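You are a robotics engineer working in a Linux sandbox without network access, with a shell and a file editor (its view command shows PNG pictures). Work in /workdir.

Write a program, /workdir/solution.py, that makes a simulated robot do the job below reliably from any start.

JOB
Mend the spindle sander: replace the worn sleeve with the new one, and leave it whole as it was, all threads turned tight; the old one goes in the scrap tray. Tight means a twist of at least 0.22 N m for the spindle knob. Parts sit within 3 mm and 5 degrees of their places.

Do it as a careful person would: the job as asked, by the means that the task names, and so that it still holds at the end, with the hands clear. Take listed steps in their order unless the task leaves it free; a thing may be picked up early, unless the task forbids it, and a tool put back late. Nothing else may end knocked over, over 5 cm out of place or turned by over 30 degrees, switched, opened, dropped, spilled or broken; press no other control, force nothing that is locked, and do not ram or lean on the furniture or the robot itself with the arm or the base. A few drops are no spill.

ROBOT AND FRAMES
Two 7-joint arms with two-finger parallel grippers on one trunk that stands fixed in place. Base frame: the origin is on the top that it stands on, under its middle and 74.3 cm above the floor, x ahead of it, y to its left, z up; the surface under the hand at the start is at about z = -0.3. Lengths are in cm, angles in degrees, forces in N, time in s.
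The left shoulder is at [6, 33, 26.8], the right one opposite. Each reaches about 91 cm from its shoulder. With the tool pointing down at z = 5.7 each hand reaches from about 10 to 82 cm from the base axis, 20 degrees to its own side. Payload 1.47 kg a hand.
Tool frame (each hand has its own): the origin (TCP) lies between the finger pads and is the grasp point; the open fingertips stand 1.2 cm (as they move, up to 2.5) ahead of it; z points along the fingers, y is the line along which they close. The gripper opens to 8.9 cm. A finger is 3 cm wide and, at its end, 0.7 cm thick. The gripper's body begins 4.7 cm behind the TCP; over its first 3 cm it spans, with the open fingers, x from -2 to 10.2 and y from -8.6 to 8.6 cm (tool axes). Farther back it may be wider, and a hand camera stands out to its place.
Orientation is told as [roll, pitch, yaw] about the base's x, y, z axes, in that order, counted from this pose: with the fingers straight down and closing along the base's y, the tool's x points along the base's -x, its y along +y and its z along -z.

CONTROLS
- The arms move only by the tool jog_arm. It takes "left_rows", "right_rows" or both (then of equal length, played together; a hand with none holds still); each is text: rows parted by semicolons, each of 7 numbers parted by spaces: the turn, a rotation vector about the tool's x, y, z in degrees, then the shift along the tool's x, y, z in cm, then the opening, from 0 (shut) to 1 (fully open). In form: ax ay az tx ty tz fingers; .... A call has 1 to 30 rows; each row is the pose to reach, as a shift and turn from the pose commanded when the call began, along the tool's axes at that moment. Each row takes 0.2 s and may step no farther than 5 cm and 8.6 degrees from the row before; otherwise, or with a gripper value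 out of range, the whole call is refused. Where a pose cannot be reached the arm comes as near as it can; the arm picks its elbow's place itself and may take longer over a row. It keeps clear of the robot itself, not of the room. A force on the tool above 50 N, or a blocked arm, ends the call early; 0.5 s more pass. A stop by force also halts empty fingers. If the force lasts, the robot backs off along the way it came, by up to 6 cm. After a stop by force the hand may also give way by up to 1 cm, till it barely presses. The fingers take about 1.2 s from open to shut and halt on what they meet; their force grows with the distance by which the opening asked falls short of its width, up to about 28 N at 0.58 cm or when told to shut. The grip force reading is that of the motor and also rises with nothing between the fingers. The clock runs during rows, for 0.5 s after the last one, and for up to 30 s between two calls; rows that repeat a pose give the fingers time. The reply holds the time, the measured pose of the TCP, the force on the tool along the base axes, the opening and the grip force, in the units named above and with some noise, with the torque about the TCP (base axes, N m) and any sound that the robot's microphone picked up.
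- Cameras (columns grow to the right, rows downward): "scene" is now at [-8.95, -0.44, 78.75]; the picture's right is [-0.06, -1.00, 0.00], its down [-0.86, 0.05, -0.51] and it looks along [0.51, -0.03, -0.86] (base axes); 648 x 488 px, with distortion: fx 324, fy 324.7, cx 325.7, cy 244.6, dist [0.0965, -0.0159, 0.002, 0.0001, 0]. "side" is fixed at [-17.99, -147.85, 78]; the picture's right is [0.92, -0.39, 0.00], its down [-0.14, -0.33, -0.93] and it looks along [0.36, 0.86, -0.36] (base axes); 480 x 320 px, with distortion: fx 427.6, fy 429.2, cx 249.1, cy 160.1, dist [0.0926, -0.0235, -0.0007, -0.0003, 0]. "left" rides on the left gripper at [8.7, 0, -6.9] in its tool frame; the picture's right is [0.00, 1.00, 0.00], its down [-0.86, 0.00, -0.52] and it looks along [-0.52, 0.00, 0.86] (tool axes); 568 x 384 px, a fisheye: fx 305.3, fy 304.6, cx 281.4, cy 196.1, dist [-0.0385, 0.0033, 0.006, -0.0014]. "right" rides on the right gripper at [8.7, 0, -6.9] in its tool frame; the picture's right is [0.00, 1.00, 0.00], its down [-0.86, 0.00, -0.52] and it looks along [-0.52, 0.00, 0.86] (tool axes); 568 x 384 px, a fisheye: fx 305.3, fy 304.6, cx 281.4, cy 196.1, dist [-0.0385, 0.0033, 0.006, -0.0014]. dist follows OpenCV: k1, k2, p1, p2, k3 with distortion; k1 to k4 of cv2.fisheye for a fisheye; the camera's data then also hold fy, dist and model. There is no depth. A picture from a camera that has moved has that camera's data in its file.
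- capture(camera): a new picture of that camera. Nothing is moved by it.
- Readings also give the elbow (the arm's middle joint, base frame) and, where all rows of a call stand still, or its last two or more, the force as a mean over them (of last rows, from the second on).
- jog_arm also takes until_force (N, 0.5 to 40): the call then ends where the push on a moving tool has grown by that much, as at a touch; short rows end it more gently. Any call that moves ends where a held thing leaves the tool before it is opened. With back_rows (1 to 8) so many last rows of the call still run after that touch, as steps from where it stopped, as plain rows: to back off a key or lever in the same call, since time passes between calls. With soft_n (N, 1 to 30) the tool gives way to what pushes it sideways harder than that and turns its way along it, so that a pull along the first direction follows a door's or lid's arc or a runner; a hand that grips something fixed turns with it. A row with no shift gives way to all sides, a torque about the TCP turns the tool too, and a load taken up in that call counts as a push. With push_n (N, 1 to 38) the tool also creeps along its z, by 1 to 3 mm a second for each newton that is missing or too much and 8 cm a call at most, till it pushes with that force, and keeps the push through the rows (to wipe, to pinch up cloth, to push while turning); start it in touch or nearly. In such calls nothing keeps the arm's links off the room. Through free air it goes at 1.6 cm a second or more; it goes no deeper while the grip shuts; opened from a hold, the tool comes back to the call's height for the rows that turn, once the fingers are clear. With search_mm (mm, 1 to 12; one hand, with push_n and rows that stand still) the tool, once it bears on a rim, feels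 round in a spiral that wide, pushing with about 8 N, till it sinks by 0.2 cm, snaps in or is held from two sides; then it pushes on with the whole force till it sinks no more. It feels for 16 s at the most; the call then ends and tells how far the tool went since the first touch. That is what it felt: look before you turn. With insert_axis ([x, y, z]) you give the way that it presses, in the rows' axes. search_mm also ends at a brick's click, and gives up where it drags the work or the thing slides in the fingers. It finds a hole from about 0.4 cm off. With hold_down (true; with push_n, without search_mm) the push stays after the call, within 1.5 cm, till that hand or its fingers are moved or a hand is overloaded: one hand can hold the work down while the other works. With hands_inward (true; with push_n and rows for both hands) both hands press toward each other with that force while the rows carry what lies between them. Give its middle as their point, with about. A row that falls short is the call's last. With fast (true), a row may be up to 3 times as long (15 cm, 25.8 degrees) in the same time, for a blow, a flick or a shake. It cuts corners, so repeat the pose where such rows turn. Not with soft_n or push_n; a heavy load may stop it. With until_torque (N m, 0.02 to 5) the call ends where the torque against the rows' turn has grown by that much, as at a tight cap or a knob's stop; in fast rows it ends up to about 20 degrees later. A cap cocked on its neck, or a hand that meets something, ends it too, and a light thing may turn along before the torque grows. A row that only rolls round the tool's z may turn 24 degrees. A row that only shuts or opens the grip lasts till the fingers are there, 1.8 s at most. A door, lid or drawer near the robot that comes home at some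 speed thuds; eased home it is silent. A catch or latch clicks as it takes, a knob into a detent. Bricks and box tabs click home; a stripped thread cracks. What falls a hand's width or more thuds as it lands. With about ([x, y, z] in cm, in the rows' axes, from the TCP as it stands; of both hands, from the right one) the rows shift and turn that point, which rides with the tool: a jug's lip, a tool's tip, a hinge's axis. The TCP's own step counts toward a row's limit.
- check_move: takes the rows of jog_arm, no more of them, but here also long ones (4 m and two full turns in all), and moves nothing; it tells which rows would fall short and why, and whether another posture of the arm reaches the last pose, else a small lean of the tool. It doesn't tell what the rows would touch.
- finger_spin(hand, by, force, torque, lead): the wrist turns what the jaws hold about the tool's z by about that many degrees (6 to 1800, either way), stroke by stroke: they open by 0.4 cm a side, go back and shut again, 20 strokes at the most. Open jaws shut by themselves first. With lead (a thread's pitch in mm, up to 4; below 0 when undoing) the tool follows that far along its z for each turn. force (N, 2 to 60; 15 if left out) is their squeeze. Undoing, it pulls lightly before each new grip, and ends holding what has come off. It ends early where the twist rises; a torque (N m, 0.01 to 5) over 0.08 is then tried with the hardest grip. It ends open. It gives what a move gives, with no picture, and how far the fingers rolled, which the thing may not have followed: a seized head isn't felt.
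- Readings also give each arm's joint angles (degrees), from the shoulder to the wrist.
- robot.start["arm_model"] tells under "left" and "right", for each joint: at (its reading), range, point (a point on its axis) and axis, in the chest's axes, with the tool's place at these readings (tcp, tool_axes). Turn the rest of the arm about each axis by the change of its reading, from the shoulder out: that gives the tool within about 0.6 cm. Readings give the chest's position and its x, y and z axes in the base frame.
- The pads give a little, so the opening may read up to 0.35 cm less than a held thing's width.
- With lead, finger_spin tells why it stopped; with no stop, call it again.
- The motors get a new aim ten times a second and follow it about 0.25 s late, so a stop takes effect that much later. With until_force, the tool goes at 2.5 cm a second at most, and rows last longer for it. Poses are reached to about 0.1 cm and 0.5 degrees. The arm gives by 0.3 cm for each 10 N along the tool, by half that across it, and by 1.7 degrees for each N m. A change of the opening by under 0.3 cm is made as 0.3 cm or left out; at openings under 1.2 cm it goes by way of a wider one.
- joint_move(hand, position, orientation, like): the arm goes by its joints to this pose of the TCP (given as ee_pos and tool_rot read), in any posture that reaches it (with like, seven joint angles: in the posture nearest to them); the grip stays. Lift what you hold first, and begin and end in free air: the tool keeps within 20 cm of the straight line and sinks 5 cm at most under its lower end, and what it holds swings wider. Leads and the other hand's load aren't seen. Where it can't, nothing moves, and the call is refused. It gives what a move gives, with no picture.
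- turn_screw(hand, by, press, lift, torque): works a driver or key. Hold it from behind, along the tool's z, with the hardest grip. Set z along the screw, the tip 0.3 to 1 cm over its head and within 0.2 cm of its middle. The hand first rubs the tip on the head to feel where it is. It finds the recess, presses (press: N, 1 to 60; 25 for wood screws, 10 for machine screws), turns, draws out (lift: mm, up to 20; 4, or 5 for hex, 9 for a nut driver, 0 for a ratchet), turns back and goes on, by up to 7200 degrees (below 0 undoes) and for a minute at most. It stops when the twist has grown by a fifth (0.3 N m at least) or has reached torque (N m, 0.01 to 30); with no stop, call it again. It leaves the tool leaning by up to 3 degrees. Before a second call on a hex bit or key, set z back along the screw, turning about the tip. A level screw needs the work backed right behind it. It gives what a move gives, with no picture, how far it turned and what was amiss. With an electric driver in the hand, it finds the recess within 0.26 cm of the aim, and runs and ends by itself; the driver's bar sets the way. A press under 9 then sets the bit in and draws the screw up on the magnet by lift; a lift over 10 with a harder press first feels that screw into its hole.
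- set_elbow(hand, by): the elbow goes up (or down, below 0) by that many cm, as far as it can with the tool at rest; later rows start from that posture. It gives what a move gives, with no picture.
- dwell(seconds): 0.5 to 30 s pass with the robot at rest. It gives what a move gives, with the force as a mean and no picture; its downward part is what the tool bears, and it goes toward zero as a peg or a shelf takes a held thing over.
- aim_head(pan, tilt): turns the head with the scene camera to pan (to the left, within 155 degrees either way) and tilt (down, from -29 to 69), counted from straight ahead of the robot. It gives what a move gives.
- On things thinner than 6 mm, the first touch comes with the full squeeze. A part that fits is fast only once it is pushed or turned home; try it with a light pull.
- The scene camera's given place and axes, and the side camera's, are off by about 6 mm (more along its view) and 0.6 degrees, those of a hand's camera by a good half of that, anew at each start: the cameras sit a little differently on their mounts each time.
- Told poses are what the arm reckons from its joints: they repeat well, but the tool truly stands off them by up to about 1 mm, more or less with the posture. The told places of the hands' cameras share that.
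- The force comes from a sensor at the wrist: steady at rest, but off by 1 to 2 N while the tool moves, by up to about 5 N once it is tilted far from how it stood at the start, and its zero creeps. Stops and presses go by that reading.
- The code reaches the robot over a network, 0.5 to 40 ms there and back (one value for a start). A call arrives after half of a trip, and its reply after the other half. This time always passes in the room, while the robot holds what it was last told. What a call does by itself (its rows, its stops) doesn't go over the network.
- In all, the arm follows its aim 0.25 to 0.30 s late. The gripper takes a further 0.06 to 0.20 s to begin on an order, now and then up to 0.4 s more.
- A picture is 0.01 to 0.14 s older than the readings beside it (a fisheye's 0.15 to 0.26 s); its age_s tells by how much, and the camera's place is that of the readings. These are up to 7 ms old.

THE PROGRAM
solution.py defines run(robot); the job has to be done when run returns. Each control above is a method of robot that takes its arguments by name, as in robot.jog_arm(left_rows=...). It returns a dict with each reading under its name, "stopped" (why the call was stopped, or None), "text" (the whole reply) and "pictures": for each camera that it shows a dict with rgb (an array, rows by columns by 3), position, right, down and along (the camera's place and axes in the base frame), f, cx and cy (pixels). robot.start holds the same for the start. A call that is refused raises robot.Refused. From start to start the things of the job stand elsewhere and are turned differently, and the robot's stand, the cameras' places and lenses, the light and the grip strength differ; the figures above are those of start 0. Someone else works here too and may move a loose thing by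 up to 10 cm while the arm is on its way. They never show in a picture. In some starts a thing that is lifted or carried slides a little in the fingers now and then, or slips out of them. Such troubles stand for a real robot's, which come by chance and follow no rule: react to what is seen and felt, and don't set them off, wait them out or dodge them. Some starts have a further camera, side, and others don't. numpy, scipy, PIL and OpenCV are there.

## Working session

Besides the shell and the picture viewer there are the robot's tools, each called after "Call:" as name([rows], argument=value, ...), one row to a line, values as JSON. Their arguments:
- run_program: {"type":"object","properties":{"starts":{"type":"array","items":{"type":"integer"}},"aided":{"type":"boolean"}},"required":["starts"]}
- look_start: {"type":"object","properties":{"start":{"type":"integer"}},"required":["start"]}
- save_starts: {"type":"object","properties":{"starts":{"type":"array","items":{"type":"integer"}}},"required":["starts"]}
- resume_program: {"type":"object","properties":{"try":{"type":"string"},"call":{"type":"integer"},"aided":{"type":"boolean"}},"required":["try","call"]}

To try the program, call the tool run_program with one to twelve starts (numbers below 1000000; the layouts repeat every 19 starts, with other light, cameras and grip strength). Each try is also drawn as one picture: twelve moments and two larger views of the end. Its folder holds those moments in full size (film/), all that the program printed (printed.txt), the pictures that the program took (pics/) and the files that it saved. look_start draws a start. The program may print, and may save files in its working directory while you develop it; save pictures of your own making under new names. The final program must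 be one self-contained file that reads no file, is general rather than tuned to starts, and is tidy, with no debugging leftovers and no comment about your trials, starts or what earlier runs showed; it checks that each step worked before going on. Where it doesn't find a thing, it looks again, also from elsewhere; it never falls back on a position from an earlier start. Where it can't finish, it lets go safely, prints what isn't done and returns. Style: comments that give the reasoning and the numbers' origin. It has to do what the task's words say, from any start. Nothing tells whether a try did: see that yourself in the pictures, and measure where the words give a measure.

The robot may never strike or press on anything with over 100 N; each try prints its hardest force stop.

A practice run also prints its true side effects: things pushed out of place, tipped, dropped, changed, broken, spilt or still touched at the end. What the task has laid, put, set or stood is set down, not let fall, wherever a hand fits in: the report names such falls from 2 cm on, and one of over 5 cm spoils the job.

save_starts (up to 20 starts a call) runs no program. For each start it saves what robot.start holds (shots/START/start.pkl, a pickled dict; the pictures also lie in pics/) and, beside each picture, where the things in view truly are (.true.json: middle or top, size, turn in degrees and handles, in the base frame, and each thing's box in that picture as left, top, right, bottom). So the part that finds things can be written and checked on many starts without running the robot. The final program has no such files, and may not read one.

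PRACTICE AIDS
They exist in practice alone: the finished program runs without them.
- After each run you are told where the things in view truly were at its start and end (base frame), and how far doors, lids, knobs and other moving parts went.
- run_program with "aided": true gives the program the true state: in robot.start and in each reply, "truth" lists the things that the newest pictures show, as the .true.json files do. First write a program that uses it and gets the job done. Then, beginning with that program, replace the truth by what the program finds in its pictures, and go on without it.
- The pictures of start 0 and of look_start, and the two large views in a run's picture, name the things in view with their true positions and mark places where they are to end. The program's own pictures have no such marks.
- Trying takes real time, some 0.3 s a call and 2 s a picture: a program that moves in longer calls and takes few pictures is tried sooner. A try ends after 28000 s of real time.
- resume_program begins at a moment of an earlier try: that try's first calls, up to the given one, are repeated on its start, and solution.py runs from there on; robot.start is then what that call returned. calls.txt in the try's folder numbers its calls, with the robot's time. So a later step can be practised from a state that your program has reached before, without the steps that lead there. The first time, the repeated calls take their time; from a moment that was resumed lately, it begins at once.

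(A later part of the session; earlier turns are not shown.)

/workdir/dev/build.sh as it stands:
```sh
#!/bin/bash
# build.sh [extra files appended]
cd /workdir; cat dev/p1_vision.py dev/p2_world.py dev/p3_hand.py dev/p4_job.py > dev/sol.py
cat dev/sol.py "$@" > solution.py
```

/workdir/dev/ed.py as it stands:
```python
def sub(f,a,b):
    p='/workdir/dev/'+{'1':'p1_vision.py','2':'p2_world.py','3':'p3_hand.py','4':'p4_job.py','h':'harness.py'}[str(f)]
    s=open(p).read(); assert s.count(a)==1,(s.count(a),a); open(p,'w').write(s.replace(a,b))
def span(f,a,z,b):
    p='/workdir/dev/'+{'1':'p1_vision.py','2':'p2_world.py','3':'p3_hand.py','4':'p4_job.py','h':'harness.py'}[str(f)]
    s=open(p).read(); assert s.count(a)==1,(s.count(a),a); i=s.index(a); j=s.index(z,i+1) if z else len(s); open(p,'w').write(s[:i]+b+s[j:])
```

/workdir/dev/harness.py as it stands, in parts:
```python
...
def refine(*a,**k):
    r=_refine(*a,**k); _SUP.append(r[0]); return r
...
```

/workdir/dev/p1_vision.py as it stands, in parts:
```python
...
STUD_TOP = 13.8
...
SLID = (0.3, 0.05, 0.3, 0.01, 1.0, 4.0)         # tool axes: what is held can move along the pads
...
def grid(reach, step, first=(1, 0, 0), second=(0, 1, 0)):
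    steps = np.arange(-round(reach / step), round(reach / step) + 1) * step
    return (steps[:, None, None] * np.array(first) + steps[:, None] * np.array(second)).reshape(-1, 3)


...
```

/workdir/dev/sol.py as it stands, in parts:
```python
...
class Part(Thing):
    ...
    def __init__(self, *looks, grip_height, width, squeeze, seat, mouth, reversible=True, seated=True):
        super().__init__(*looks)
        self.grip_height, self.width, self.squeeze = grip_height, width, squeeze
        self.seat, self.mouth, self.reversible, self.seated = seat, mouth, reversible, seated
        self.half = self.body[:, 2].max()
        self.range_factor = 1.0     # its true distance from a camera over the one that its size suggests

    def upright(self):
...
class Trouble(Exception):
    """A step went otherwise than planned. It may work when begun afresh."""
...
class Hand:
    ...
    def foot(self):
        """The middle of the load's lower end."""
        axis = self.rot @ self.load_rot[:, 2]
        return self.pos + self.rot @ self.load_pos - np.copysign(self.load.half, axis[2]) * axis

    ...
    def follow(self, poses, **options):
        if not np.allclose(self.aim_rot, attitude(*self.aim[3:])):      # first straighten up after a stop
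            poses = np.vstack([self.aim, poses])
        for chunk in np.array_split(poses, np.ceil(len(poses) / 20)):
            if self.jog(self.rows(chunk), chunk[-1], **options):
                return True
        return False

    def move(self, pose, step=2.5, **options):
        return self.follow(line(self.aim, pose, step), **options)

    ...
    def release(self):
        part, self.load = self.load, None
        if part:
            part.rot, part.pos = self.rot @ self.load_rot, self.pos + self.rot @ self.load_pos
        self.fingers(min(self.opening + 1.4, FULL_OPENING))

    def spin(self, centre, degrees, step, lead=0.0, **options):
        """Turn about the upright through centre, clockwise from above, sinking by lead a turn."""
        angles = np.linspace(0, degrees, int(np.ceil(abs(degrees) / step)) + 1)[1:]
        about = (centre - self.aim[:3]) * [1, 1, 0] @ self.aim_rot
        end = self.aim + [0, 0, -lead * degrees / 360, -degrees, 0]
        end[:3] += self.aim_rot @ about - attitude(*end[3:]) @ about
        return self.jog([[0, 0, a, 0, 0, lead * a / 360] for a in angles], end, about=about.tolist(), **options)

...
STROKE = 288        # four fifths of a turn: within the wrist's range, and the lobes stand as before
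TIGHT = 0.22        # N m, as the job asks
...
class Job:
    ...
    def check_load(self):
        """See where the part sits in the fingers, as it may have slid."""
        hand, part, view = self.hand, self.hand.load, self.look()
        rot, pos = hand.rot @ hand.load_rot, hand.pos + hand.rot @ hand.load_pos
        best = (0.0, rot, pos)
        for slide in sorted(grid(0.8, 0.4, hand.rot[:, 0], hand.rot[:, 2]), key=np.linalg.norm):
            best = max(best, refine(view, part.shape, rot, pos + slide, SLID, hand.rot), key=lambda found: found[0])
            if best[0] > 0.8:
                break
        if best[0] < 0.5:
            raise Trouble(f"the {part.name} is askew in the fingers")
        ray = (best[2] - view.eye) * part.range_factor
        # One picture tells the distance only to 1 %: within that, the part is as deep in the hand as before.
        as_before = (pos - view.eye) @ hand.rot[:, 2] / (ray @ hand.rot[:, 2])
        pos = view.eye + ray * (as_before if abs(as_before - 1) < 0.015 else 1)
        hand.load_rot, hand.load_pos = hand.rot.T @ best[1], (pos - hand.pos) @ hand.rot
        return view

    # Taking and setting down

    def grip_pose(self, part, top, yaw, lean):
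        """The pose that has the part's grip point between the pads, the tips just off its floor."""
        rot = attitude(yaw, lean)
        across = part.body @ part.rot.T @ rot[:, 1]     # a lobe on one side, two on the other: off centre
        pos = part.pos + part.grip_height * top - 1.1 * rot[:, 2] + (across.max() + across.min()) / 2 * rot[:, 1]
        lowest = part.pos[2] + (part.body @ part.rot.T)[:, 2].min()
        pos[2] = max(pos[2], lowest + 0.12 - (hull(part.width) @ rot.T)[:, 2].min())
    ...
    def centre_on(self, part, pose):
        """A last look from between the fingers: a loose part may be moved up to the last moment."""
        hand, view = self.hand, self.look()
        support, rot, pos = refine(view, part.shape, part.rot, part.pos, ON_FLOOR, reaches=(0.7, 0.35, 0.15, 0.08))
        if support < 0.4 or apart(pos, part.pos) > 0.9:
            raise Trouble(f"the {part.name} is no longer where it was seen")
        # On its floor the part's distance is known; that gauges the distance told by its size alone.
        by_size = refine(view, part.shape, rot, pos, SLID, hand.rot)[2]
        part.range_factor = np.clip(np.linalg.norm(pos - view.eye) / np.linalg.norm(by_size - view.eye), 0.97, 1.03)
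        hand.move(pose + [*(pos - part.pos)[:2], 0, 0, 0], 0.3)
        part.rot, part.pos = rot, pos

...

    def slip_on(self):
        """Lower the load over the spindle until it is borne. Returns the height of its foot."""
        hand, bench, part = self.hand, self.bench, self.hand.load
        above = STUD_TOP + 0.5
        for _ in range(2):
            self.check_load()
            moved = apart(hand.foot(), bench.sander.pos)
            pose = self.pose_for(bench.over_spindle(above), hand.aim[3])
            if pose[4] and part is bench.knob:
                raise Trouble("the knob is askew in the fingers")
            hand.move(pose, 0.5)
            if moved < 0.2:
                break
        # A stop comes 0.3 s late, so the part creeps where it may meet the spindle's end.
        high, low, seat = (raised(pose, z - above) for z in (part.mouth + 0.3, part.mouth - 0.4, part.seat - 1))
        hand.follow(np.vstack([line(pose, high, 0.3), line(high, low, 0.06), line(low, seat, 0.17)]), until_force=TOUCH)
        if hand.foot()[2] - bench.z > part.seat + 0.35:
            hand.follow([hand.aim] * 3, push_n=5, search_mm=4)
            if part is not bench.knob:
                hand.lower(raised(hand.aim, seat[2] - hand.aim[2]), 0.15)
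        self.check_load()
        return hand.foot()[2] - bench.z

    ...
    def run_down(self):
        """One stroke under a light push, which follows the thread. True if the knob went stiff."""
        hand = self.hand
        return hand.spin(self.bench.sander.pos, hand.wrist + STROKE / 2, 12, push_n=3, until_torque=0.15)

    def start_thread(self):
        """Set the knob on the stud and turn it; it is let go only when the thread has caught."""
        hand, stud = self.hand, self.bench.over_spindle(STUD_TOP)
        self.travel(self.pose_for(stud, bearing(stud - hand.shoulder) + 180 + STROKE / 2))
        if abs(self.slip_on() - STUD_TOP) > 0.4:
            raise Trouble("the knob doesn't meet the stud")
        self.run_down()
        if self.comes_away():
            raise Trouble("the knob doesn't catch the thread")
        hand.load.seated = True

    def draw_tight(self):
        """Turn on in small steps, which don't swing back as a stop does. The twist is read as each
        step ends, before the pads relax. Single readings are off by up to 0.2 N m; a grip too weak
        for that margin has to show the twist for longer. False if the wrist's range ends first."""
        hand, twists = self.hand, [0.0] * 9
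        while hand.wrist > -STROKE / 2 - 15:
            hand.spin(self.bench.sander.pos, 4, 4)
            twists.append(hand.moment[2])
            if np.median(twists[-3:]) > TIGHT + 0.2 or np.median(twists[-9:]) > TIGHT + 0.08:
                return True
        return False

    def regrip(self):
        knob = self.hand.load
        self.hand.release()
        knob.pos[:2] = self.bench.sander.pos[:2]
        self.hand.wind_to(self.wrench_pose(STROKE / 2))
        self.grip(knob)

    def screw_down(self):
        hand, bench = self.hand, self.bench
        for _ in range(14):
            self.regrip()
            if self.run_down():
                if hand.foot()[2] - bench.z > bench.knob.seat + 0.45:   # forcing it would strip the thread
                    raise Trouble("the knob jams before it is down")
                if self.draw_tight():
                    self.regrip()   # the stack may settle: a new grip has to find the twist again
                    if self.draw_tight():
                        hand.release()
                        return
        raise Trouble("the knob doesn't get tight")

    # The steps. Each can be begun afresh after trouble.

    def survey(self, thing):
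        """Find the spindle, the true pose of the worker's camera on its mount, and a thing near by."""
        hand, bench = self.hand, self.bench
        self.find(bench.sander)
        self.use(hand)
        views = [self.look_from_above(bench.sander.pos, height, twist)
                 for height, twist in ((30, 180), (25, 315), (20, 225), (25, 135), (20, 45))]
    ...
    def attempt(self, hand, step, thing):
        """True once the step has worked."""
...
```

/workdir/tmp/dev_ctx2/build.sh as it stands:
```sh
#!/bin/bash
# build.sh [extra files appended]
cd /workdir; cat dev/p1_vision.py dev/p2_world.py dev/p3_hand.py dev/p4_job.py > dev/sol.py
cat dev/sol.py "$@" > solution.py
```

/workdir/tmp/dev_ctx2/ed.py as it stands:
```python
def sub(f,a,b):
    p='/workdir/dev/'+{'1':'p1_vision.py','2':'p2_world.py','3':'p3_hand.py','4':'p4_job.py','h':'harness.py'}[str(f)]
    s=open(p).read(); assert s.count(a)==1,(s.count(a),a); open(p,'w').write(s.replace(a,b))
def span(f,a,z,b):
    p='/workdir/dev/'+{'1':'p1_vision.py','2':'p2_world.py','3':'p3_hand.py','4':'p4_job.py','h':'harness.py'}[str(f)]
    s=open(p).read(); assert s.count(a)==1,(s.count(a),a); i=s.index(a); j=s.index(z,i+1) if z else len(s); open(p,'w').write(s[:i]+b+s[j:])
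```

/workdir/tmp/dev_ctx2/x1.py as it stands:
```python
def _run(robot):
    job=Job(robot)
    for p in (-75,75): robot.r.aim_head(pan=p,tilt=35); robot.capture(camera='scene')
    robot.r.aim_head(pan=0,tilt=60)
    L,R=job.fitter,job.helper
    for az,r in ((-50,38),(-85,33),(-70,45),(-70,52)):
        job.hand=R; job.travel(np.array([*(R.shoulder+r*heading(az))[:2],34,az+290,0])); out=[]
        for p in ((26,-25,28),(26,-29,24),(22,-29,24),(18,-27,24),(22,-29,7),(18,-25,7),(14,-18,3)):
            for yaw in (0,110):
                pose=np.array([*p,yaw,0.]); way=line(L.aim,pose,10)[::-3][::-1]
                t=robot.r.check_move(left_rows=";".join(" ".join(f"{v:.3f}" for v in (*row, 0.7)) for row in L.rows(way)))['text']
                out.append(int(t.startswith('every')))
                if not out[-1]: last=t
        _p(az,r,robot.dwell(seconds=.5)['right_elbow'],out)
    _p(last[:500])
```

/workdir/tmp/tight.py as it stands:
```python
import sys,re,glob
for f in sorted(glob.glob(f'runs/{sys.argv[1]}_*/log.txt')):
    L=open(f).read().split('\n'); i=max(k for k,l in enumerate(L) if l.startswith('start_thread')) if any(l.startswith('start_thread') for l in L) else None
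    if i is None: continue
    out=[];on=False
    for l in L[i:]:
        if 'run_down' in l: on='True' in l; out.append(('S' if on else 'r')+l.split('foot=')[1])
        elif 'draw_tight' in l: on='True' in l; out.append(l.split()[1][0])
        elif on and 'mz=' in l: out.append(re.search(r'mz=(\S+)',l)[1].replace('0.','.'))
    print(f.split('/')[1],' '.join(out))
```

```bash
cd /workdir/dev && python3 - <<'E'
from ed import *
sub(2,"        self.range_factor = 1.0     # its true distance from a camera over the one that its size suggests\n","")
span(4,"        best = (0.0, rot, pos)\n        for slide","    # Taking and setting down",'''        fits = []
        for slide in sorted(grid(0.8, 0.4, hand.rot[:, 0], hand.rot[:, 2]), key=np.linalg.norm):
            fits.append(refine(view, part.shape, rot, pos + slide, SLID, hand.rot))
            if fits[-1][0] > 0.8:
                break
        support, rot, pos = max(fits, key=lambda found: found[0])
        if support < 0.5:
            raise Trouble(f"the {part.name} is askew in the fingers")
        hand.load_rot, hand.load_pos = hand.rot.T @ rot, (pos - hand.pos) @ hand.rot
        return view

''')
span(4,"        # On its floor the part's distance is known;","        hand.move(pose + [*(pos - part.pos)","")
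sub(4,'''    def slip_on(self):
        """Lower the load over the spindle until it is borne. Returns the height of its foot."""''','''    def slip_on(self, feel_about=True):
        """Lower the load over the spindle until it is borne. Returns the height of its foot."""''')
sub(4,"        if hand.foot()[2] - bench.z > part.seat + 0.35:\n            hand.follow([hand.aim] * 3, push_n=5, search_mm=4)","        if feel_about and hand.foot()[2] - bench.z > part.seat + 0.35:\n            hand.follow([hand.aim] * 3, push_n=5, search_mm=3)")
sub(4,"        if abs(self.slip_on() - STUD_TOP) > 0.4:","        # The stud's chamfer centres the knob from 1.5 mm off; feeling about is for a second attempt.\n        if abs(self.slip_on(feel_about=bool(self.failed)) - STUD_TOP) > 0.4:")
span(4,"        hand, twists = self.hand, [0.0] * 9","        return False\n\n    def regrip",'''        hand, twists = self.hand, np.zeros(0)
        while hand.wrist > -STROKE / 2 - 15:
            hand.spin(self.bench.sander.pos, 4, 4)
            twists = np.append(twists, hand.moment[2])
            if np.sum(twists > TIGHT + 0.2) >= 4 or np.sum(twists > TIGHT + 0.08) >= 15:
                return True
''')
E
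./build.sh dev/harness.py
```

```text
(no output)
```

Call:
run_program(starts=[19,30,32,33,34,20,23,24])

```text
start 19: the program ran to its end; ended at 501 s after 310 calls; force stops 0; side effects: none; picture: runs/027_start19/film.png
truly, at the start (base frame, cm): new sleeve middle [37.9, 17.8, 3.2], turned 21.0 degrees; drum washer middle [34.0, 0.5, 12.0], turned -91.0 degrees; spindle knob middle [34.0, 0.4, 13.7], turned -91.0 degrees; worn sleeve middle [34.0, 0.5, 7.8], turned -91.0 degrees; scrap tray top [33.7, -21.5, -0.2], turned -91.0 degrees; leaflet middle [56.5, -19.7, 12.6], turned -85.0 degrees; scrap tray middle [33.7, -21.5, 1.4], turned -91.0 degrees
truly, at the end (base frame, cm): new sleeve middle [34.0, 0.5, 7.8], turned 19.0 degrees; drum washer middle [33.9, 0.5, 12.0], turned -114.0 degrees; spindle knob middle [34.1, 0.6, 13.7], turned 43.0 degrees; worn sleeve middle [33.9, -21.5, 3.6], turned -91.0 degrees; scrap tray top [33.7, -21.5, -0.2], turned -91.0 degrees; scrap tray middle [33.7, -21.5, 1.4], turned -91.0 degrees; leaflet middle [56.5, -19.7, 12.6], turned -85.0 degrees
Trouble: the washer is no longer in the fingers
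Trouble: the new sleeve is no longer where it was seen
The sander has its new sleeve and the knob is tight; the worn sleeve is in the scrap tray.

start 30: the program ran to its end; ended at 543 s after 322 calls; force stops 0; side effects: none; picture: runs/027_start30/film.png
truly, at the start (base frame, cm): new sleeve middle [21.5, 20.9, 3.4], turned 107.0 degrees; drum washer middle [28.2, 4.8, 12.2], turned -91.0 degrees; spindle knob middle [28.2, 4.6, 13.9], turned -91.0 degrees; worn sleeve middle [28.2, 4.8, 8.0], turned -91.0 degrees; scrap tray top [27.8, -17.2, 0.0], turned -91.0 degrees; leaflet middle [55.1, -12.8, 12.8], turned -86.0 degrees; scrap tray middle [27.8, -17.2, 1.6], turned -91.0 degrees
truly, at the end (base frame, cm): new sleeve middle [28.2, 4.8, 8.0], turned 61.0 degrees; drum washer middle [28.2, 4.8, 12.2], turned -123.0 degrees; spindle knob middle [28.3, 4.9, 13.9], turned 46.0 degrees; worn sleeve middle [27.9, -17.4, 3.8], turned -136.0 degrees; scrap tray top [27.8, -17.2, 0.0], turned -91.0 degrees; scrap tray middle [27.8, -17.2, 1.6], turned -91.0 degrees; leaflet middle [55.1, -12.8, 12.8], turned -86.0 degrees
The sander has its new sleeve and the knob is tight; the worn sleeve is in the scrap tray.

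start 32: the program ran to its end; ended at 524 s after 333 calls; force stops 0; side effects: none; picture: runs/027_start32/film.png
truly, at the start (base frame, cm): new sleeve middle [31.8, 21.7, 2.8], turned -7.0 degrees; drum washer middle [26.0, 7.4, 11.6], turned -88.0 degrees; spindle knob middle [26.0, 7.2, 13.3], turned -88.0 degrees; worn sleeve middle [26.0, 7.4, 7.4], turned -88.0 degrees; scrap tray top [26.7, -14.6, -0.6], turned -88.0 degrees; leaflet middle [49.6, -10.4, 12.3], turned -88.0 degrees; scrap tray middle [26.7, -14.6, 1.0], turned -88.0 degrees
truly, at the end (base frame, cm): new sleeve middle [26.0, 7.4, 7.4], turned -27.0 degrees; drum washer middle [26.1, 7.4, 11.6], turned -52.0 degrees; spindle knob middle [26.2, 7.4, 13.3], turned 24.0 degrees; worn sleeve middle [27.0, -14.5, 3.2], turned -88.0 degrees; scrap tray top [26.7, -14.6, -0.6], turned -88.0 degrees; scrap tray middle [26.7, -14.6, 1.0], turned -88.0 degrees; leaflet middle [49.6, -10.4, 12.3], turned -88.0 degrees
The sander has its new sleeve and the knob is tight; the worn sleeve is in the scrap tray.

start 33: the program ran to its end; ended at 528 s after 322 calls; force stops 0; side effects: none; picture: runs/027_start33/film.png
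truly, at the start (base frame, cm): new sleeve middle [20.8, 20.3, 3.5], turned -68.0 degrees; drum washer middle [24.0, -0.3, 12.3], turned -91.0 degrees; spindle knob middle [24.0, -0.4, 14.0], turned -91.0 degrees; worn sleeve middle [24.0, -0.3, 8.1], turned -91.0 degrees; scrap tray top [23.7, -22.3, 0.1], turned -91.0 degrees; leaflet middle [48.6, -24.0, 13.0], turned -100.0 degrees; pale diagonal middle [35.1, 41.1, 1.6], turned -91.0 degrees; pale diagonal middle [30.6, 41.2, 1.6], turned -91.0 degrees; pale diagonal middle [26.1, 41.2, 1.6], turned -91.0 degrees; diagonal holder middle [28.3, 41.2, 0.5], turned -91.0 degrees; scrap tray middle [23.7, -22.3, 1.7], turned -91.0 degrees; pale diagonal middle [21.6, 41.2, 1.6], turned -91.0 degrees
truly, at the end (base frame, cm): new sleeve middle [24.0, -0.3, 8.1], turned -69.0 degrees; drum washer middle [23.9, -0.3, 12.3], turned -127.0 degrees; spindle knob middle [23.8, -0.3, 14.0], turned 167.0 degrees; worn sleeve middle [24.0, -22.3, 3.9], turned -90.0 degrees; scrap tray top [23.8, -22.3, 0.1], turned -91.0 degrees; scrap tray middle [23.8, -22.3, 1.7], turned -91.0 degrees; leaflet middle [48.6, -24.0, 13.0], turned -100.0 degrees
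The sander has its new sleeve and the knob is tight; the worn sleeve is in the scrap tray.

start 34: the program ran to its end; ended at 516 s after 304 calls; force stops 0; side effects: none; picture: runs/027_start34/film.png
truly, at the start (base frame, cm): new sleeve middle [27.8, 20.5, 3.3], turned 56.0 degrees; drum washer middle [27.6, 3.1, 12.2], turned -92.0 degrees; spindle knob middle [27.6, 3.0, 13.9], turned -92.0 degrees; worn sleeve middle [27.6, 3.1, 7.9], turned -92.0 degrees; scrap tray top [26.8, -18.9, -0.1], turned -92.0 degrees; leaflet middle [49.3, -16.3, 12.8], turned -99.0 degrees; scrap tray middle [26.8, -18.9, 1.5], turned -92.0 degrees; pale diagonal middle [35.3, 44.4, 1.4], turned -92.0 degrees; pale diagonal middle [30.8, 44.5, 1.4], turned -92.0 degrees; pale diagonal middle [39.8, 44.2, 1.4], turned -92.0 degrees; pale diagonal middle [26.3, 44.7, 1.4], turned -92.0 degrees; diagonal holder middle [33.1, 44.5, 0.3], turned -92.0 degrees
truly, at the end (base frame, cm): new sleeve middle [27.6, 3.2, 7.9], turned 55.0 degrees; drum washer middle [27.6, 3.2, 12.2], turned -77.0 degrees; spindle knob middle [27.7, 3.2, 13.9], turned 27.0 degrees; worn sleeve middle [27.1, -18.7, 3.7], turned -92.0 degrees; scrap tray top [26.8, -18.9, -0.1], turned -92.0 degrees; leaflet middle [49.3, -16.3, 12.8], turned -99.0 degrees; scrap tray middle [26.8, -18.9, 1.5], turned -92.0 degrees
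The sander has its new sleeve and the knob is tight; the worn sleeve is in the scrap tray.

start 20: the program ran to its end; ended at 536 s after 329 calls; force stops 0; side effects: none; picture: runs/027_start20/film.png
truly, at the start (base frame, cm): new sleeve middle [17.1, 27.2, 3.7], turned -20.0 degrees; drum washer middle [22.2, 4.1, 12.5], turned -87.0 degrees; spindle knob middle [22.2, 4.0, 14.2], turned -87.0 degrees; worn sleeve middle [22.2, 4.1, 8.3], turned -87.0 degrees; scrap tray top [23.2, -17.8, 0.3], turned -87.0 degrees; leaflet middle [43.6, -21.1, 13.2], turned -85.0 degrees
truly, at the end (base frame, cm): new sleeve middle [22.2, 4.1, 8.3], turned -21.0 degrees; drum washer middle [22.2, 4.2, 12.6], turned -135.0 degrees; spindle knob middle [22.3, 4.2, 14.3], turned 8.0 degrees; worn sleeve middle [23.2, -17.8, 4.1], turned -88.0 degrees; scrap tray top [23.2, -17.8, 0.3], turned -87.0 degrees; scrap tray middle [23.2, -17.8, 1.9], turned -87.0 degrees; leaflet middle [43.6, -21.1, 13.2], turned -85.0 degrees
The sander has its new sleeve and the knob is tight; the worn sleeve is in the scrap tray.

start 23: the program ran to its end; ended at 508 s after 315 calls; force stops 0; side effects: none; picture: runs/027_start23/film.png
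truly, at the start (base frame, cm): new sleeve middle [40.3, 11.1, 3.8], turned 23.0 degrees; drum washer middle [25.8, 0.9, 12.6], turned -97.0 degrees; spindle knob middle [25.8, 0.8, 14.3], turned -97.0 degrees; worn sleeve middle [25.8, 0.9, 8.4], turned -97.0 degrees; scrap tray top [23.1, -20.9, 0.4], turned -97.0 degrees; leaflet middle [45.8, -28.0, 13.3], turned -100.0 degrees; scrap tray middle [23.1, -20.9, 2.0], turned -97.0 degrees
truly, at the end (base frame, cm): new sleeve middle [25.8, 0.9, 8.4], turned 7.0 degrees; drum washer middle [25.8, 1.0, 12.6], turned -134.0 degrees; spindle knob middle [25.9, 1.0, 14.3], turned 68.0 degrees; worn sleeve middle [23.1, -20.8, 4.2], turned -126.0 degrees; scrap tray top [23.1, -20.9, 0.4], turned -97.0 degrees; scrap tray middle [23.1, -20.9, 2.0], turned -97.0 degrees; leaflet middle [45.8, -28.0, 13.3], turned -100.0 degrees
Trouble: the washer is no longer in the fingers
The sander has its new sleeve and the knob is tight; the worn sleeve is in the scrap tray.

start 24: the program ran to its end; ended at 499 s after 308 calls; force stops 0; side effects: none; picture: runs/027_start24/film.png
truly, at the start (base frame, cm): new sleeve middle [25.2, 20.8, 2.9], turned -116.0 degrees; drum washer middle [34.5, -0.3, 11.7], turned -86.0 degrees; spindle knob middle [34.5, -0.5, 13.4], turned -86.0 degrees; worn sleeve middle [34.5, -0.3, 7.5], turned -86.0 degrees; scrap tray top [36.0, -22.3, -0.5], turned -86.0 degrees; leaflet middle [58.6, -19.1, 12.3], turned -81.0 degrees; scrap tray middle [36.0, -22.3, 1.1], turned -86.0 degrees
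truly, at the end (base frame, cm): new sleeve middle [34.5, -0.4, 7.5], turned -132.0 degrees; drum washer middle [34.5, -0.3, 11.7], turned -28.0 degrees; spindle knob middle [34.6, -0.2, 13.4], turned 32.0 degrees; worn sleeve middle [36.0, -22.4, 3.3], turned -86.0 degrees; scrap tray top [36.0, -22.3, -0.5], turned -86.0 degrees; scrap tray middle [36.0, -22.3, 1.1], turned -86.0 degrees; leaflet middle [58.6, -19.1, 12.3], turned -81.0 degrees
The sander has its new sleeve and the knob is tight; the worn sleeve is in the scrap tray.
```

```bash
cd /workdir && cp dev/sol.py tmp/sol_027.py; python3 tmp/tight.py 027; for s in 19 23; do grep -B7 -A8 "PRINT Trouble: the washer" runs/027_start$s/log.txt | cut -c1-230; echo; done; python3 tmp/stats.py 027; ls runs/027_start19; cat runs/027_start19/printed.txt
```

```text
027_start19 r13.60 r13.48 r13.38 r13.29 r13.17 r13.10 S13.04 .19 .52 .72 .84 .86 T .0 -.01 -.01 -.02 .44 .76 .64 .55 T -.01 -.01 -.01 -.01
027_start20 r13.62 r13.49 r13.39 r13.27 r13.18 r13.08 r12.97 S12.91 .32 .4 .0 .57 .39 .69 .82 .61 T .01 .01 .01 .26 .76 .68 .39 .71 .57 T .01 .01 .01 .01
027_start23 r13.56 r13.44 r13.32 r13.19 r13.08 r12.96 S12.90 .18 .23 .27 .49 .76 .84 .74 T .02 .02 .01 .04 .64 .62 .65 .59 T .01 .02 .01 .01
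027_start24 r13.60 r13.52 r13.40 r13.28 r13.17 r13.08 S13.03 .32 .31 .3 .77 .67 .73 .57 T .0 .0 -.01 .0 .67 .62 .59 .6 T .0 .0 .0
027_start30 r13.63 r13.55 r13.44 r13.35 r13.24 r13.13 S13.05 .23 .3 .62 .47 .83 .72 T .01 .01 .01 .18 .6 .55 .55 .6 T .02 .01 .01 .01
027_start32 r13.60 r13.51 r13.45 r13.35 r13.26 r13.19 r13.08 S13.04 .11 .11 .31 .2 .04 .07 .09 .1 .1 .1 .18 .22 .16 .21 .2 .25 .26 .29 .3 .25 .44 .38 .42 .5 .39 .61 .61 T -.01 -.01 -.01 .07 -.01 .27 .16 .21 .12 .23 .27 .46 .69 .58 .69 T -.01 -.01 -.01
027_start33 r13.60 r13.51 r13.44 r13.35 r13.27 r13.15 S13.06 .2 .24 .54 .55 .7 .72 T -.01 -.01 -.02 .26 .71 .67 .6 .51 T .0 .0 -.02 -.01
027_start34 r13.60 r13.50 r13.42 r13.31 r13.21 r13.11 S13.05 .23 .44 .38 .19 .81 .82 .65 T .01 .01 .01 .17 .67 .56 .52 .58 T .0 .02 .0
  choose left [34.0, 0.5, 13.9, 90.0, 0.0]
    130 jog l  t=214.9 p=[33.96, 0.52, 16.22] r=[0.2, -0.4, 90.2] f=[-0.6, 0.2, -0.3] mz=0.0 o=6.24 g=0.1 q3,7=23,-42  
    131 jog l {'until_force': 4} t=216.4 p=[33.99, 0.54, 13.89] r=[0.3, -0.4, 90.2] f=[-0.4, -0.1, -0.3] mz=-0.01 o=6.24 g=0.0 q3,7=23,-41  
    132 jog l  t=218.3 p=[34.0, 0.53, 13.92] r=[0.3, -0.2, 90.3] f=[-0.8, 0.1, 0.3] mz=0.0 o=4.8 g=26.8 q3,7=23,-41  
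  grip washer sup=([], 0) in=[0.02, -0.0, 1.92]
  choose left [32.0, 28.0, 1.7, 90.0, 0.0]
    134 jog l  t=222.0 p=[31.89, 27.99, 16.56] r=[0.1, 0.2, 90.2] f=[-0.7, 0.1, -0.1] mz=0.01 o=3.16 g=0.7 q3,7=-2,-78 stopped in row 17 (left hand): the held thing left the tool; the commanded pose is now the measured one ['heard
PRINT Trouble: the washer is no longer in the fingers
take_off washer
find washer
    136 jog l  t=225.8 p=[31.84, 28.0, 20.36] r=[-0.1, 0.0, 169.1] f=[-0.4, -0.3, -0.1] mz=0.0 o=0.0 g=22.7 q3,7=14,-10  
    138 pic#15 left
  sight washer True match=([1.0], 1) pos=[32.97, 25.62, -0.19] tilt=0.0 
  locate washer seated=False sup=([], 0) z=0.01 yaw=-0
    139 jog l  t=230.8 p=[30.33, 62.14, 35.98] r=[0.1, 0.1, -130.0] f=[-0.8, -0.1, -0.3] mz=0.0 o=0.0 g=22.0 q3,7=-8,2  
    140 set l {'hand': 'left', 'by': 30} t=231.6 p=[30.36, 62.1, 35.97] r=[0.0, 0.1, -130.1] f=[-0.7, 0.0, -0.2] mz=0.0 o=0.0 g=22.4 q3,7=-8,2  

    207 jog l {'until_force': 4} t=339.3 p=[40.94, 24.03, 2.32] r=[-0.1, -0.1, 165.2] f=[-0.4, 0.2, 0.5] mz=0.01 o=6.25 g=0.0 q3,7=-4,-1  
    209 pic#26 left
    210 jog l  t=341.1 p=[41.04, 24.01, 2.36] r=[-0.1, -0.1, 165.1] f=[-0.3, 0.2, 0.2] mz=0.01 o=6.25 g=0.0 q3,7=-4,-1  
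    211 jog l  t=342.9 p=[41.04, 24.0, 2.37] r=[-0.1, -0.1, 165.1] f=[-0.4, 0.1, 0.4] mz=0.02 o=4.77 g=26.4 q3,7=-4,-1  
  grip washer sup=([0.91], 1) in=[-0.02, -0.03, 1.88]
  choose left [25.8, 0.9, 16.1, 165.0, 0.0]
    213 jog l  t=344.1 p=[41.05, 23.98, 6.91] r=[-0.1, 0.2, 165.2] f=[-0.3, 0.4, 0.2] mz=0.0 o=2.77 g=1.3 q3,7=-4,0 stopped in row 5 (left hand): the held thing left the tool; the commanded pose is now the measured one 
PRINT Trouble: the washer is no longer in the fingers
put_on washer
find washer
    215 jog l  t=346.5 p=[41.03, 24.07, 17.96] r=[-0.1, 0.1, 165.7] f=[-0.5, 0.0, 0.0] mz=0.0 o=0.0 g=22.3 q3,7=-3,1  
    217 pic#27 left
  sight washer True match=([0.86], 1) pos=[40.89, 24.27, 0.45] tilt=0.0 
  locate washer seated=False sup=([], 0) z=0.01 yaw=-0
pick washer
  choose left [40.9, 24.3, 2.3, 164.9, 0.0]

027_start30   sight scrap tray False match=([0.21], 1) pos=False tilt=0.0 
grip sup knob            n=8 [0.74 0.83 0.89]
grip sup new sleeve      n=11 [0.91 0.95 0.98]
grip sup washer          n=9 [0.89 0.93 0.96]
locate sup knob          n=16 [0.81 0.86 0.91]
locate sup new sleeve    n=8 [0.89 0.95 0.97]
locate sup washer        n=8 [0.77 0.82 0.92]
locate z knob            n=16 [13.07 13.08 13.1 ]
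locate z new sleeve      n=8 [4.59 4.61 4.62]
locate z washer          n=8 [12.22 12.22 12.24]
max force                n=8 [ 5.3   6.48 11.41]
search washer            n=1 [1. 1. 1.]
sight knob               n=16 [0.79 0.86 0.93]
sight new sleeve         n=21 [0.6  0.65 0.73]
sight sander             n=24 [0.46 0.94 1.  ]
sight scrap tray         n=16 [0.25 0.49 0.73]
sight washer             n=17 [0.7  0.84 1.  ]
sight worn sleeve        n=8 [0.46 0.52 0.59]
swing                    n=1686 [-50.  17.  66.]
calls.txt
film
film.png
heights.npy
log.pkl
log.txt
pics
printed.txt
solution.py
Trouble: the washer is no longer in the fingers
Trouble: the new sleeve is no longer where it was seen
The sander has its new sleeve and the knob is tight; the worn sleeve is in the scrap tray.
```

View /workdir/runs/027_start20/film.png

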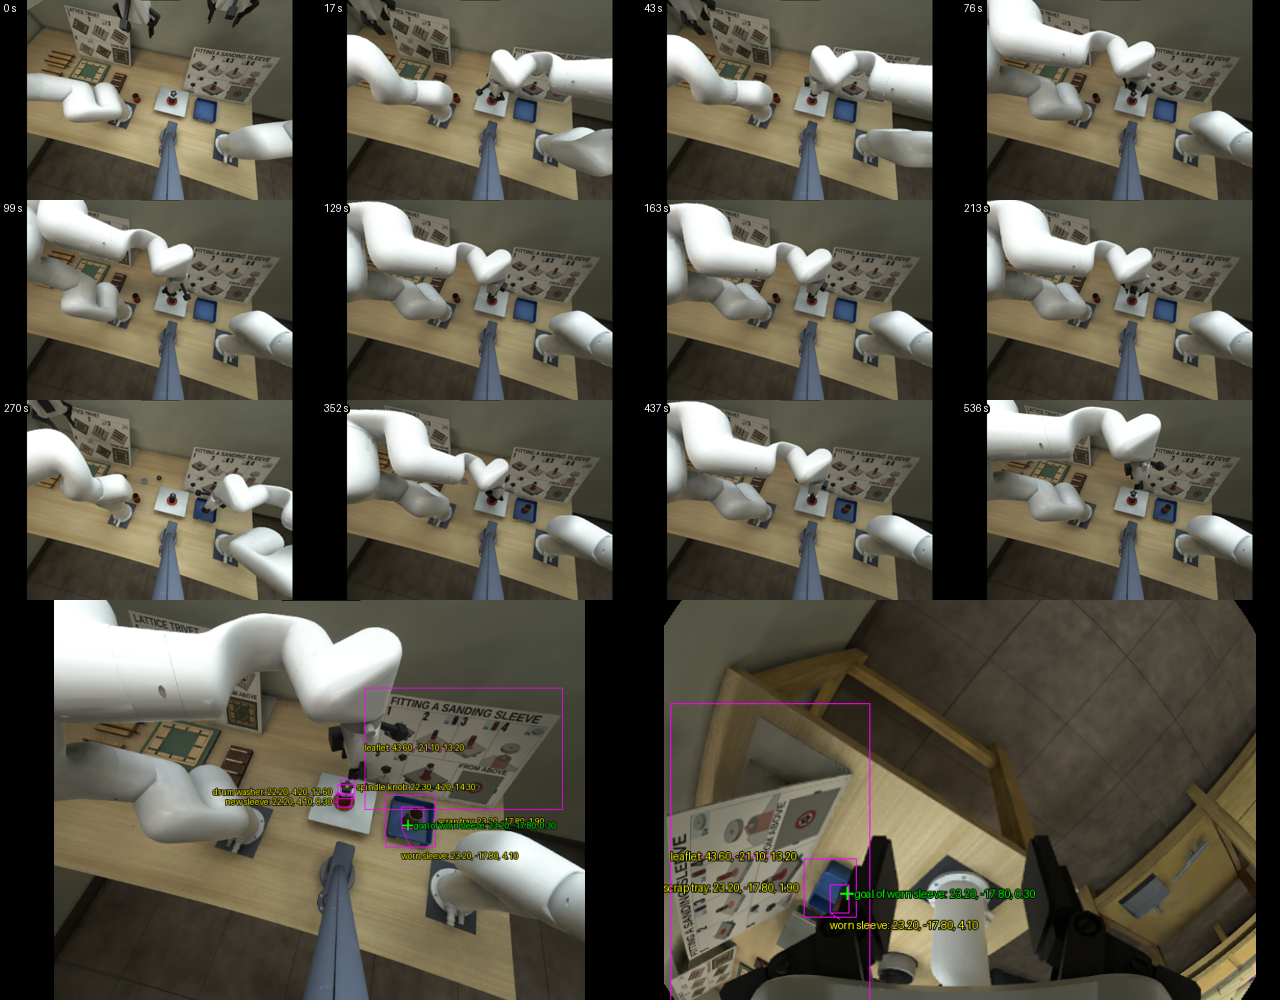

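```bash
cd /workdir && grep -H "PRINT Trouble" runs/0{16,17,18,19,20,21,22,27}_*/log.txt | sed 's/runs.//; s/.log.txt:PRINT Trouble//' | cut -c1-120; sed -n '/S13\|run_down True/,$p' runs/027_start32/log.txt | grep -v "^  " | head; awk '/run_down True/{f=1} f' runs/027_start32/log.txt | sed 's/ jog l//; s/q3,7=//' | cut -c1-130 | sed -n 18,56p
```

```text
016_start0: the washer is no longer where it was seen
016_start1: the left hand didn't get where it was sent. stopped in row 15 (left hand): the force on the tool passed its 
016_start1: the left hand didn't get where it was sent. stopped in row 4 (left hand): the force on the tool passed its l
016_start1: the left hand didn't get where it was sent. stopped in row 4 (left hand): the force on the tool passed its l
016_start1: the left hand didn't get where it was sent. 
016_start1: the left hand didn't get where it was sent. stopped in row 3 (left hand): the force on the tool passed its l
016_start1: the left hand didn't get where it was sent. 
016_start16: the left hand didn't get where it was sent. 
016_start16: the left hand didn't get where it was sent. 
016_start16: the left hand didn't get where it was sent. 
016_start16: the left hand didn't get where it was sent. 
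016_start16: the left hand didn't get where it was sent. 
016_start16: the left hand didn't get where it was sent. 
019_start10: the washer is no longer where it was seen
019_start10: the washer is no longer in the fingers
019_start12: the hand can't get there with the new sleeve
019_start16: the pictures of the spindle don't agree
019_start4: the new sleeve doesn't go down to its seat
022_start17: the knob doesn't catch the thread
022_start8: the new sleeve is no longer where it was seen
027_start19: the washer is no longer in the fingers
027_start19: the new sleeve is no longer where it was seen
027_start23: the washer is no longer in the fingers
PRINT The sander has its new sleeve and the knob is tight; the worn sleeve is in the scrap tray.
cpu 6.89333096
    302  t=493.9 p=[26.11, 7.42, 14.79] r=[-0.1, -0.2, 118.8] f=[0.6, -1.9, -3.6] mz=0.26 o=3.68 g=27.4 17,-16  
    303  t=494.6 p=[26.12, 7.41, 14.78] r=[-0.1, -0.2, 115.0] f=[-0.1, -2.1, -3.0] mz=0.29 o=3.68 g=28.4 17,-20  
    304  t=495.4 p=[26.15, 7.43, 14.77] r=[-0.1, -0.2, 111.0] f=[0.3, -2.3, -3.8] mz=0.3 o=3.68 g=27.9 16,-23  
    305  t=496.1 p=[26.15, 7.42, 14.77] r=[-0.1, -0.2, 107.1] f=[0.0, -2.0, -3.4] mz=0.25 o=3.68 g=28.2 15,-27  
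    306  t=496.9 p=[26.16, 7.42, 14.77] r=[0.0, -0.2, 102.9] f=[0.8, -3.7, -4.9] mz=0.44 o=3.68 g=27.8 15,-31  
    307  t=497.6 p=[26.16, 7.41, 14.77] r=[0.1, -0.1, 99.0] f=[0.4, -2.6, -3.4] mz=0.38 o=3.68 g=27.9 14,-35  
    308  t=498.4 p=[26.16, 7.4, 14.78] r=[0.1, 0.0, 95.2] f=[-2.2, -0.6, -0.7] mz=0.42 o=3.68 g=28.3 13,-38  
    309  t=499.1 p=[26.16, 7.4, 14.78] r=[0.1, 0.1, 91.3] f=[0.2, -1.8, -3.1] mz=0.5 o=3.68 g=27.8 12,-42  
    310  t=499.9 p=[26.16, 7.39, 14.78] r=[0.1, 0.2, 87.4] f=[-2.3, 0.1, -0.5] mz=0.39 o=3.68 g=27.7 12,-46  
    311  t=500.6 p=[26.16, 7.38, 14.79] r=[0.0, 0.3, 83.4] f=[0.6, -2.5, -3.6] mz=0.61 o=3.71 g=28.2 11,-50  
    312  t=501.4 p=[26.16, 7.38, 14.79] r=[0.2, 0.1, 79.6] f=[-0.4, -0.8, -3.3] mz=0.61 o=3.71 g=28.4 10,-53  
  draw_tight True
    313  t=503.3 p=[26.11, 7.4, 14.82] r=[0.4, 0.0, 78.3] f=[0.1, -0.4, 0.9] mz=-0.01 o=5.15 g=0.0 10,-54  
    314  t=505.5 p=[26.1, 7.35, 14.82] r=[-0.3, -0.1, -99.9] f=[0.2, -0.2, 0.4] mz=-0.01 o=5.15 g=0.1 42,113  
    315  t=506.2 p=[26.11, 7.34, 14.83] r=[-0.3, -0.2, -100.1] f=[0.1, -0.3, 0.6] mz=-0.01 o=5.15 g=0.0 42,113  
    316  t=507.6 p=[26.15, 7.33, 14.84] r=[-0.2, -0.2, -100.1] f=[-1.0, 2.7, 3.7] mz=0.07 o=3.71 g=28.1 42,113  
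  grip knob sup=([], 0) in=[0.0, -0.15, 1.59]
    317  t=508.4 p=[26.15, 7.32, 14.83] r=[-0.2, -0.1, -103.7] f=[1.0, -0.3, 2.0] mz=-0.01 o=3.71 g=28.0 41,110  
    318  t=509.1 p=[26.14, 7.31, 14.83] r=[-0.1, -0.1, -107.5] f=[5.2, -1.3, 0.5] mz=0.27 o=3.71 g=28.2 40,106  
    319  t=509.9 p=[26.13, 7.3, 14.83] r=[-0.1, -0.1, -111.8] f=[3.5, -4.6, 0.7] mz=0.16 o=3.71 g=27.8 40,102  
    320  t=510.6 p=[26.11, 7.28, 14.84] r=[-0.1, 0.0, -115.5] f=[-2.4, 1.5, 4.0] mz=0.21 o=3.71 g=28.0 39,99  
    321  t=511.4 p=[26.11, 7.28, 14.84] r=[-0.1, -0.1, -119.7] f=[0.0, -1.2, 0.6] mz=0.12 o=3.71 g=27.9 38,95  
    322  t=512.1 p=[26.1, 7.27, 14.84] r=[-0.1, -0.1, -123.8] f=[2.9, -3.4, 0.5] mz=0.23 o=3.71 g=28.7 38,92  
    323  t=513.0 p=[26.09, 7.26, 14.83] r=[-0.1, -0.1, -127.6] f=[-1.5, -0.5, 1.7] mz=0.27 o=3.71 g=28.1 37,88  
    324  t=513.7 p=[26.09, 7.26, 14.83] r=[-0.2, 0.0, -131.1] f=[-1.7, 1.1, 2.2] mz=0.46 o=3.71 g=28.1 36,85  
    325  t=514.5 p=[26.08, 7.25, 14.83] r=[-0.2, 0.0, -134.8] f=[-2.1, 0.6, 2.4] mz=0.69 o=3.71 g=28.1 36,82  
    326  t=515.4 p=[26.07, 7.25, 14.82] r=[-0.2, 0.0, -139.2] f=[-1.0, 0.0, 0.7] mz=0.58 o=3.71 g=28.4 35,78  
    327  t=516.2 p=[26.02, 7.21, 14.83] r=[-0.2, -0.1, -142.7] f=[-2.9, -1.2, 1.3] mz=0.69 o=3.76 g=27.7 34,75  
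  draw_tight True
    328  t=517.3 p=[26.01, 7.22, 14.87] r=[-0.2, 0.0, -144.2] f=[0.4, -0.3, 0.6] mz=-0.01 o=5.2 g=0.1 34,73  
    330  t=521.1 p=[26.0, 7.32, 19.04] r=[0.2, 0.0, 128.2] f=[0.2, -0.5, 0.8] mz=-0.01 o=5.2 g=0.1 16,-7  
    332 pic#34 left
  locate knob seated=True sup=([0.83], 1) z=13.07 yaw=24
    333  t=523.5 p=[26.01, 7.37, 27.03] r=[0.2, 0.0, 128.4] f=[0.2, -0.4, 0.2] mz=-0.01 o=5.2 g=0.0 14,-7  
PRINT The sander has its new sleeve and the knob is tight; the worn sleeve is in the scrap tray.
cpu 6.89333096
```

```bash
cd /workdir/dev && python3 - <<'E'
from ed import *
span(4,"    def draw_tight(self):","    def regrip(self):",'''    def draw_tight(self):
        """Turn on in small steps, which don't swing back as a stop does, until the twist is well
        over TIGHT. True if it came at once, without the knob giving any more on the way there."""
        hand, twists = self.hand, np.zeros(0)
        while hand.wrist > -STROKE / 2 - 15:
            hand.spin(self.bench.sander.pos, 4, 4)
            twists = np.append(twists, hand.moment[2])
            # Single readings are off by up to 0.2 N m. A grip too weak for that margin has to show
            # a smaller one for longer.
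            if np.sum(twists > TIGHT + 0.2) >= 4 or np.sum(twists > TIGHT + 0.08) >= 15:
                return np.sum((twists > 0.06) & (twists < TIGHT + 0.08)) <= 2
        return False

''')
span(4,"    def screw_down(self):","    # The steps. Each can",'''    def screw_down(self):
        hand, bench = self.hand, self.bench
        for _ in range(12):
            self.regrip()
            if self.run_down():
                break
        if hand.foot()[2] - bench.z > bench.knob.seat + 0.45:   # forcing it would strip the thread
            raise Trouble("the knob doesn't run down the thread")
        self.draw_tight()
        for _ in range(6):      # the stack may settle: it is tight when a fresh grip finds it so
            self.regrip()
            if self.draw_tight():
                hand.release()
                return
        raise Trouble("the knob doesn't get tight")

''')
E
cat x1.py | head -40; ls
```

```text
def _cyc(job,tag):
    b=job.bench; h=job.left; y0=_y(job); Y=lambda:f'<{wrap(y0-_y(job)):.0f}>'
    for c in range(3):
        o=[]; n=0; T=[0,0]
        while n<5 and len(T)<45:
            h.spin(b.sander.pos,4,4); T.append(h.moment[2]); o.append(f'{100*T[-1]:.0f}'); n+=n>0 or np.median(T[-3:])>.42
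            if len(T)%4==2: o.append(Y())
        o.append('end'+Y()+str(h.opening)); job.regrip(); _p(tag,*o,'regrip'+Y(),h.opening)
    h.release()
def _run(robot):
    job=Job(robot); b=job.bench; h=job.left; k=b.knob
    job.hand,job.idle=job.right,job.left
    job.attempt(h,job.survey,b.new)
    for tag in ('W','N'):
        job.attempt(h,job.take_off,k)
        if tag=='N': job.attempt(h,job.take_off,b.washer)
        job.attempt(h,lambda k:(job.locate(k),job.take(k),job.start_thread()),k)
        for i in range(10):
            job.regrip()
            if job.run_down(): break
        _cyc(job,tag)
base.py
build.sh
collect.py
data.py
e1.py
e2.py
e3.py
e4.py
e5.py
e6.py
e7.py
e8.py
e9.py
ed.py
harness.py
meas.py
p1_vision.py
p2_world.py
p3_hand.py
p4_job.py
sol.py
tv.py
x1.py
```

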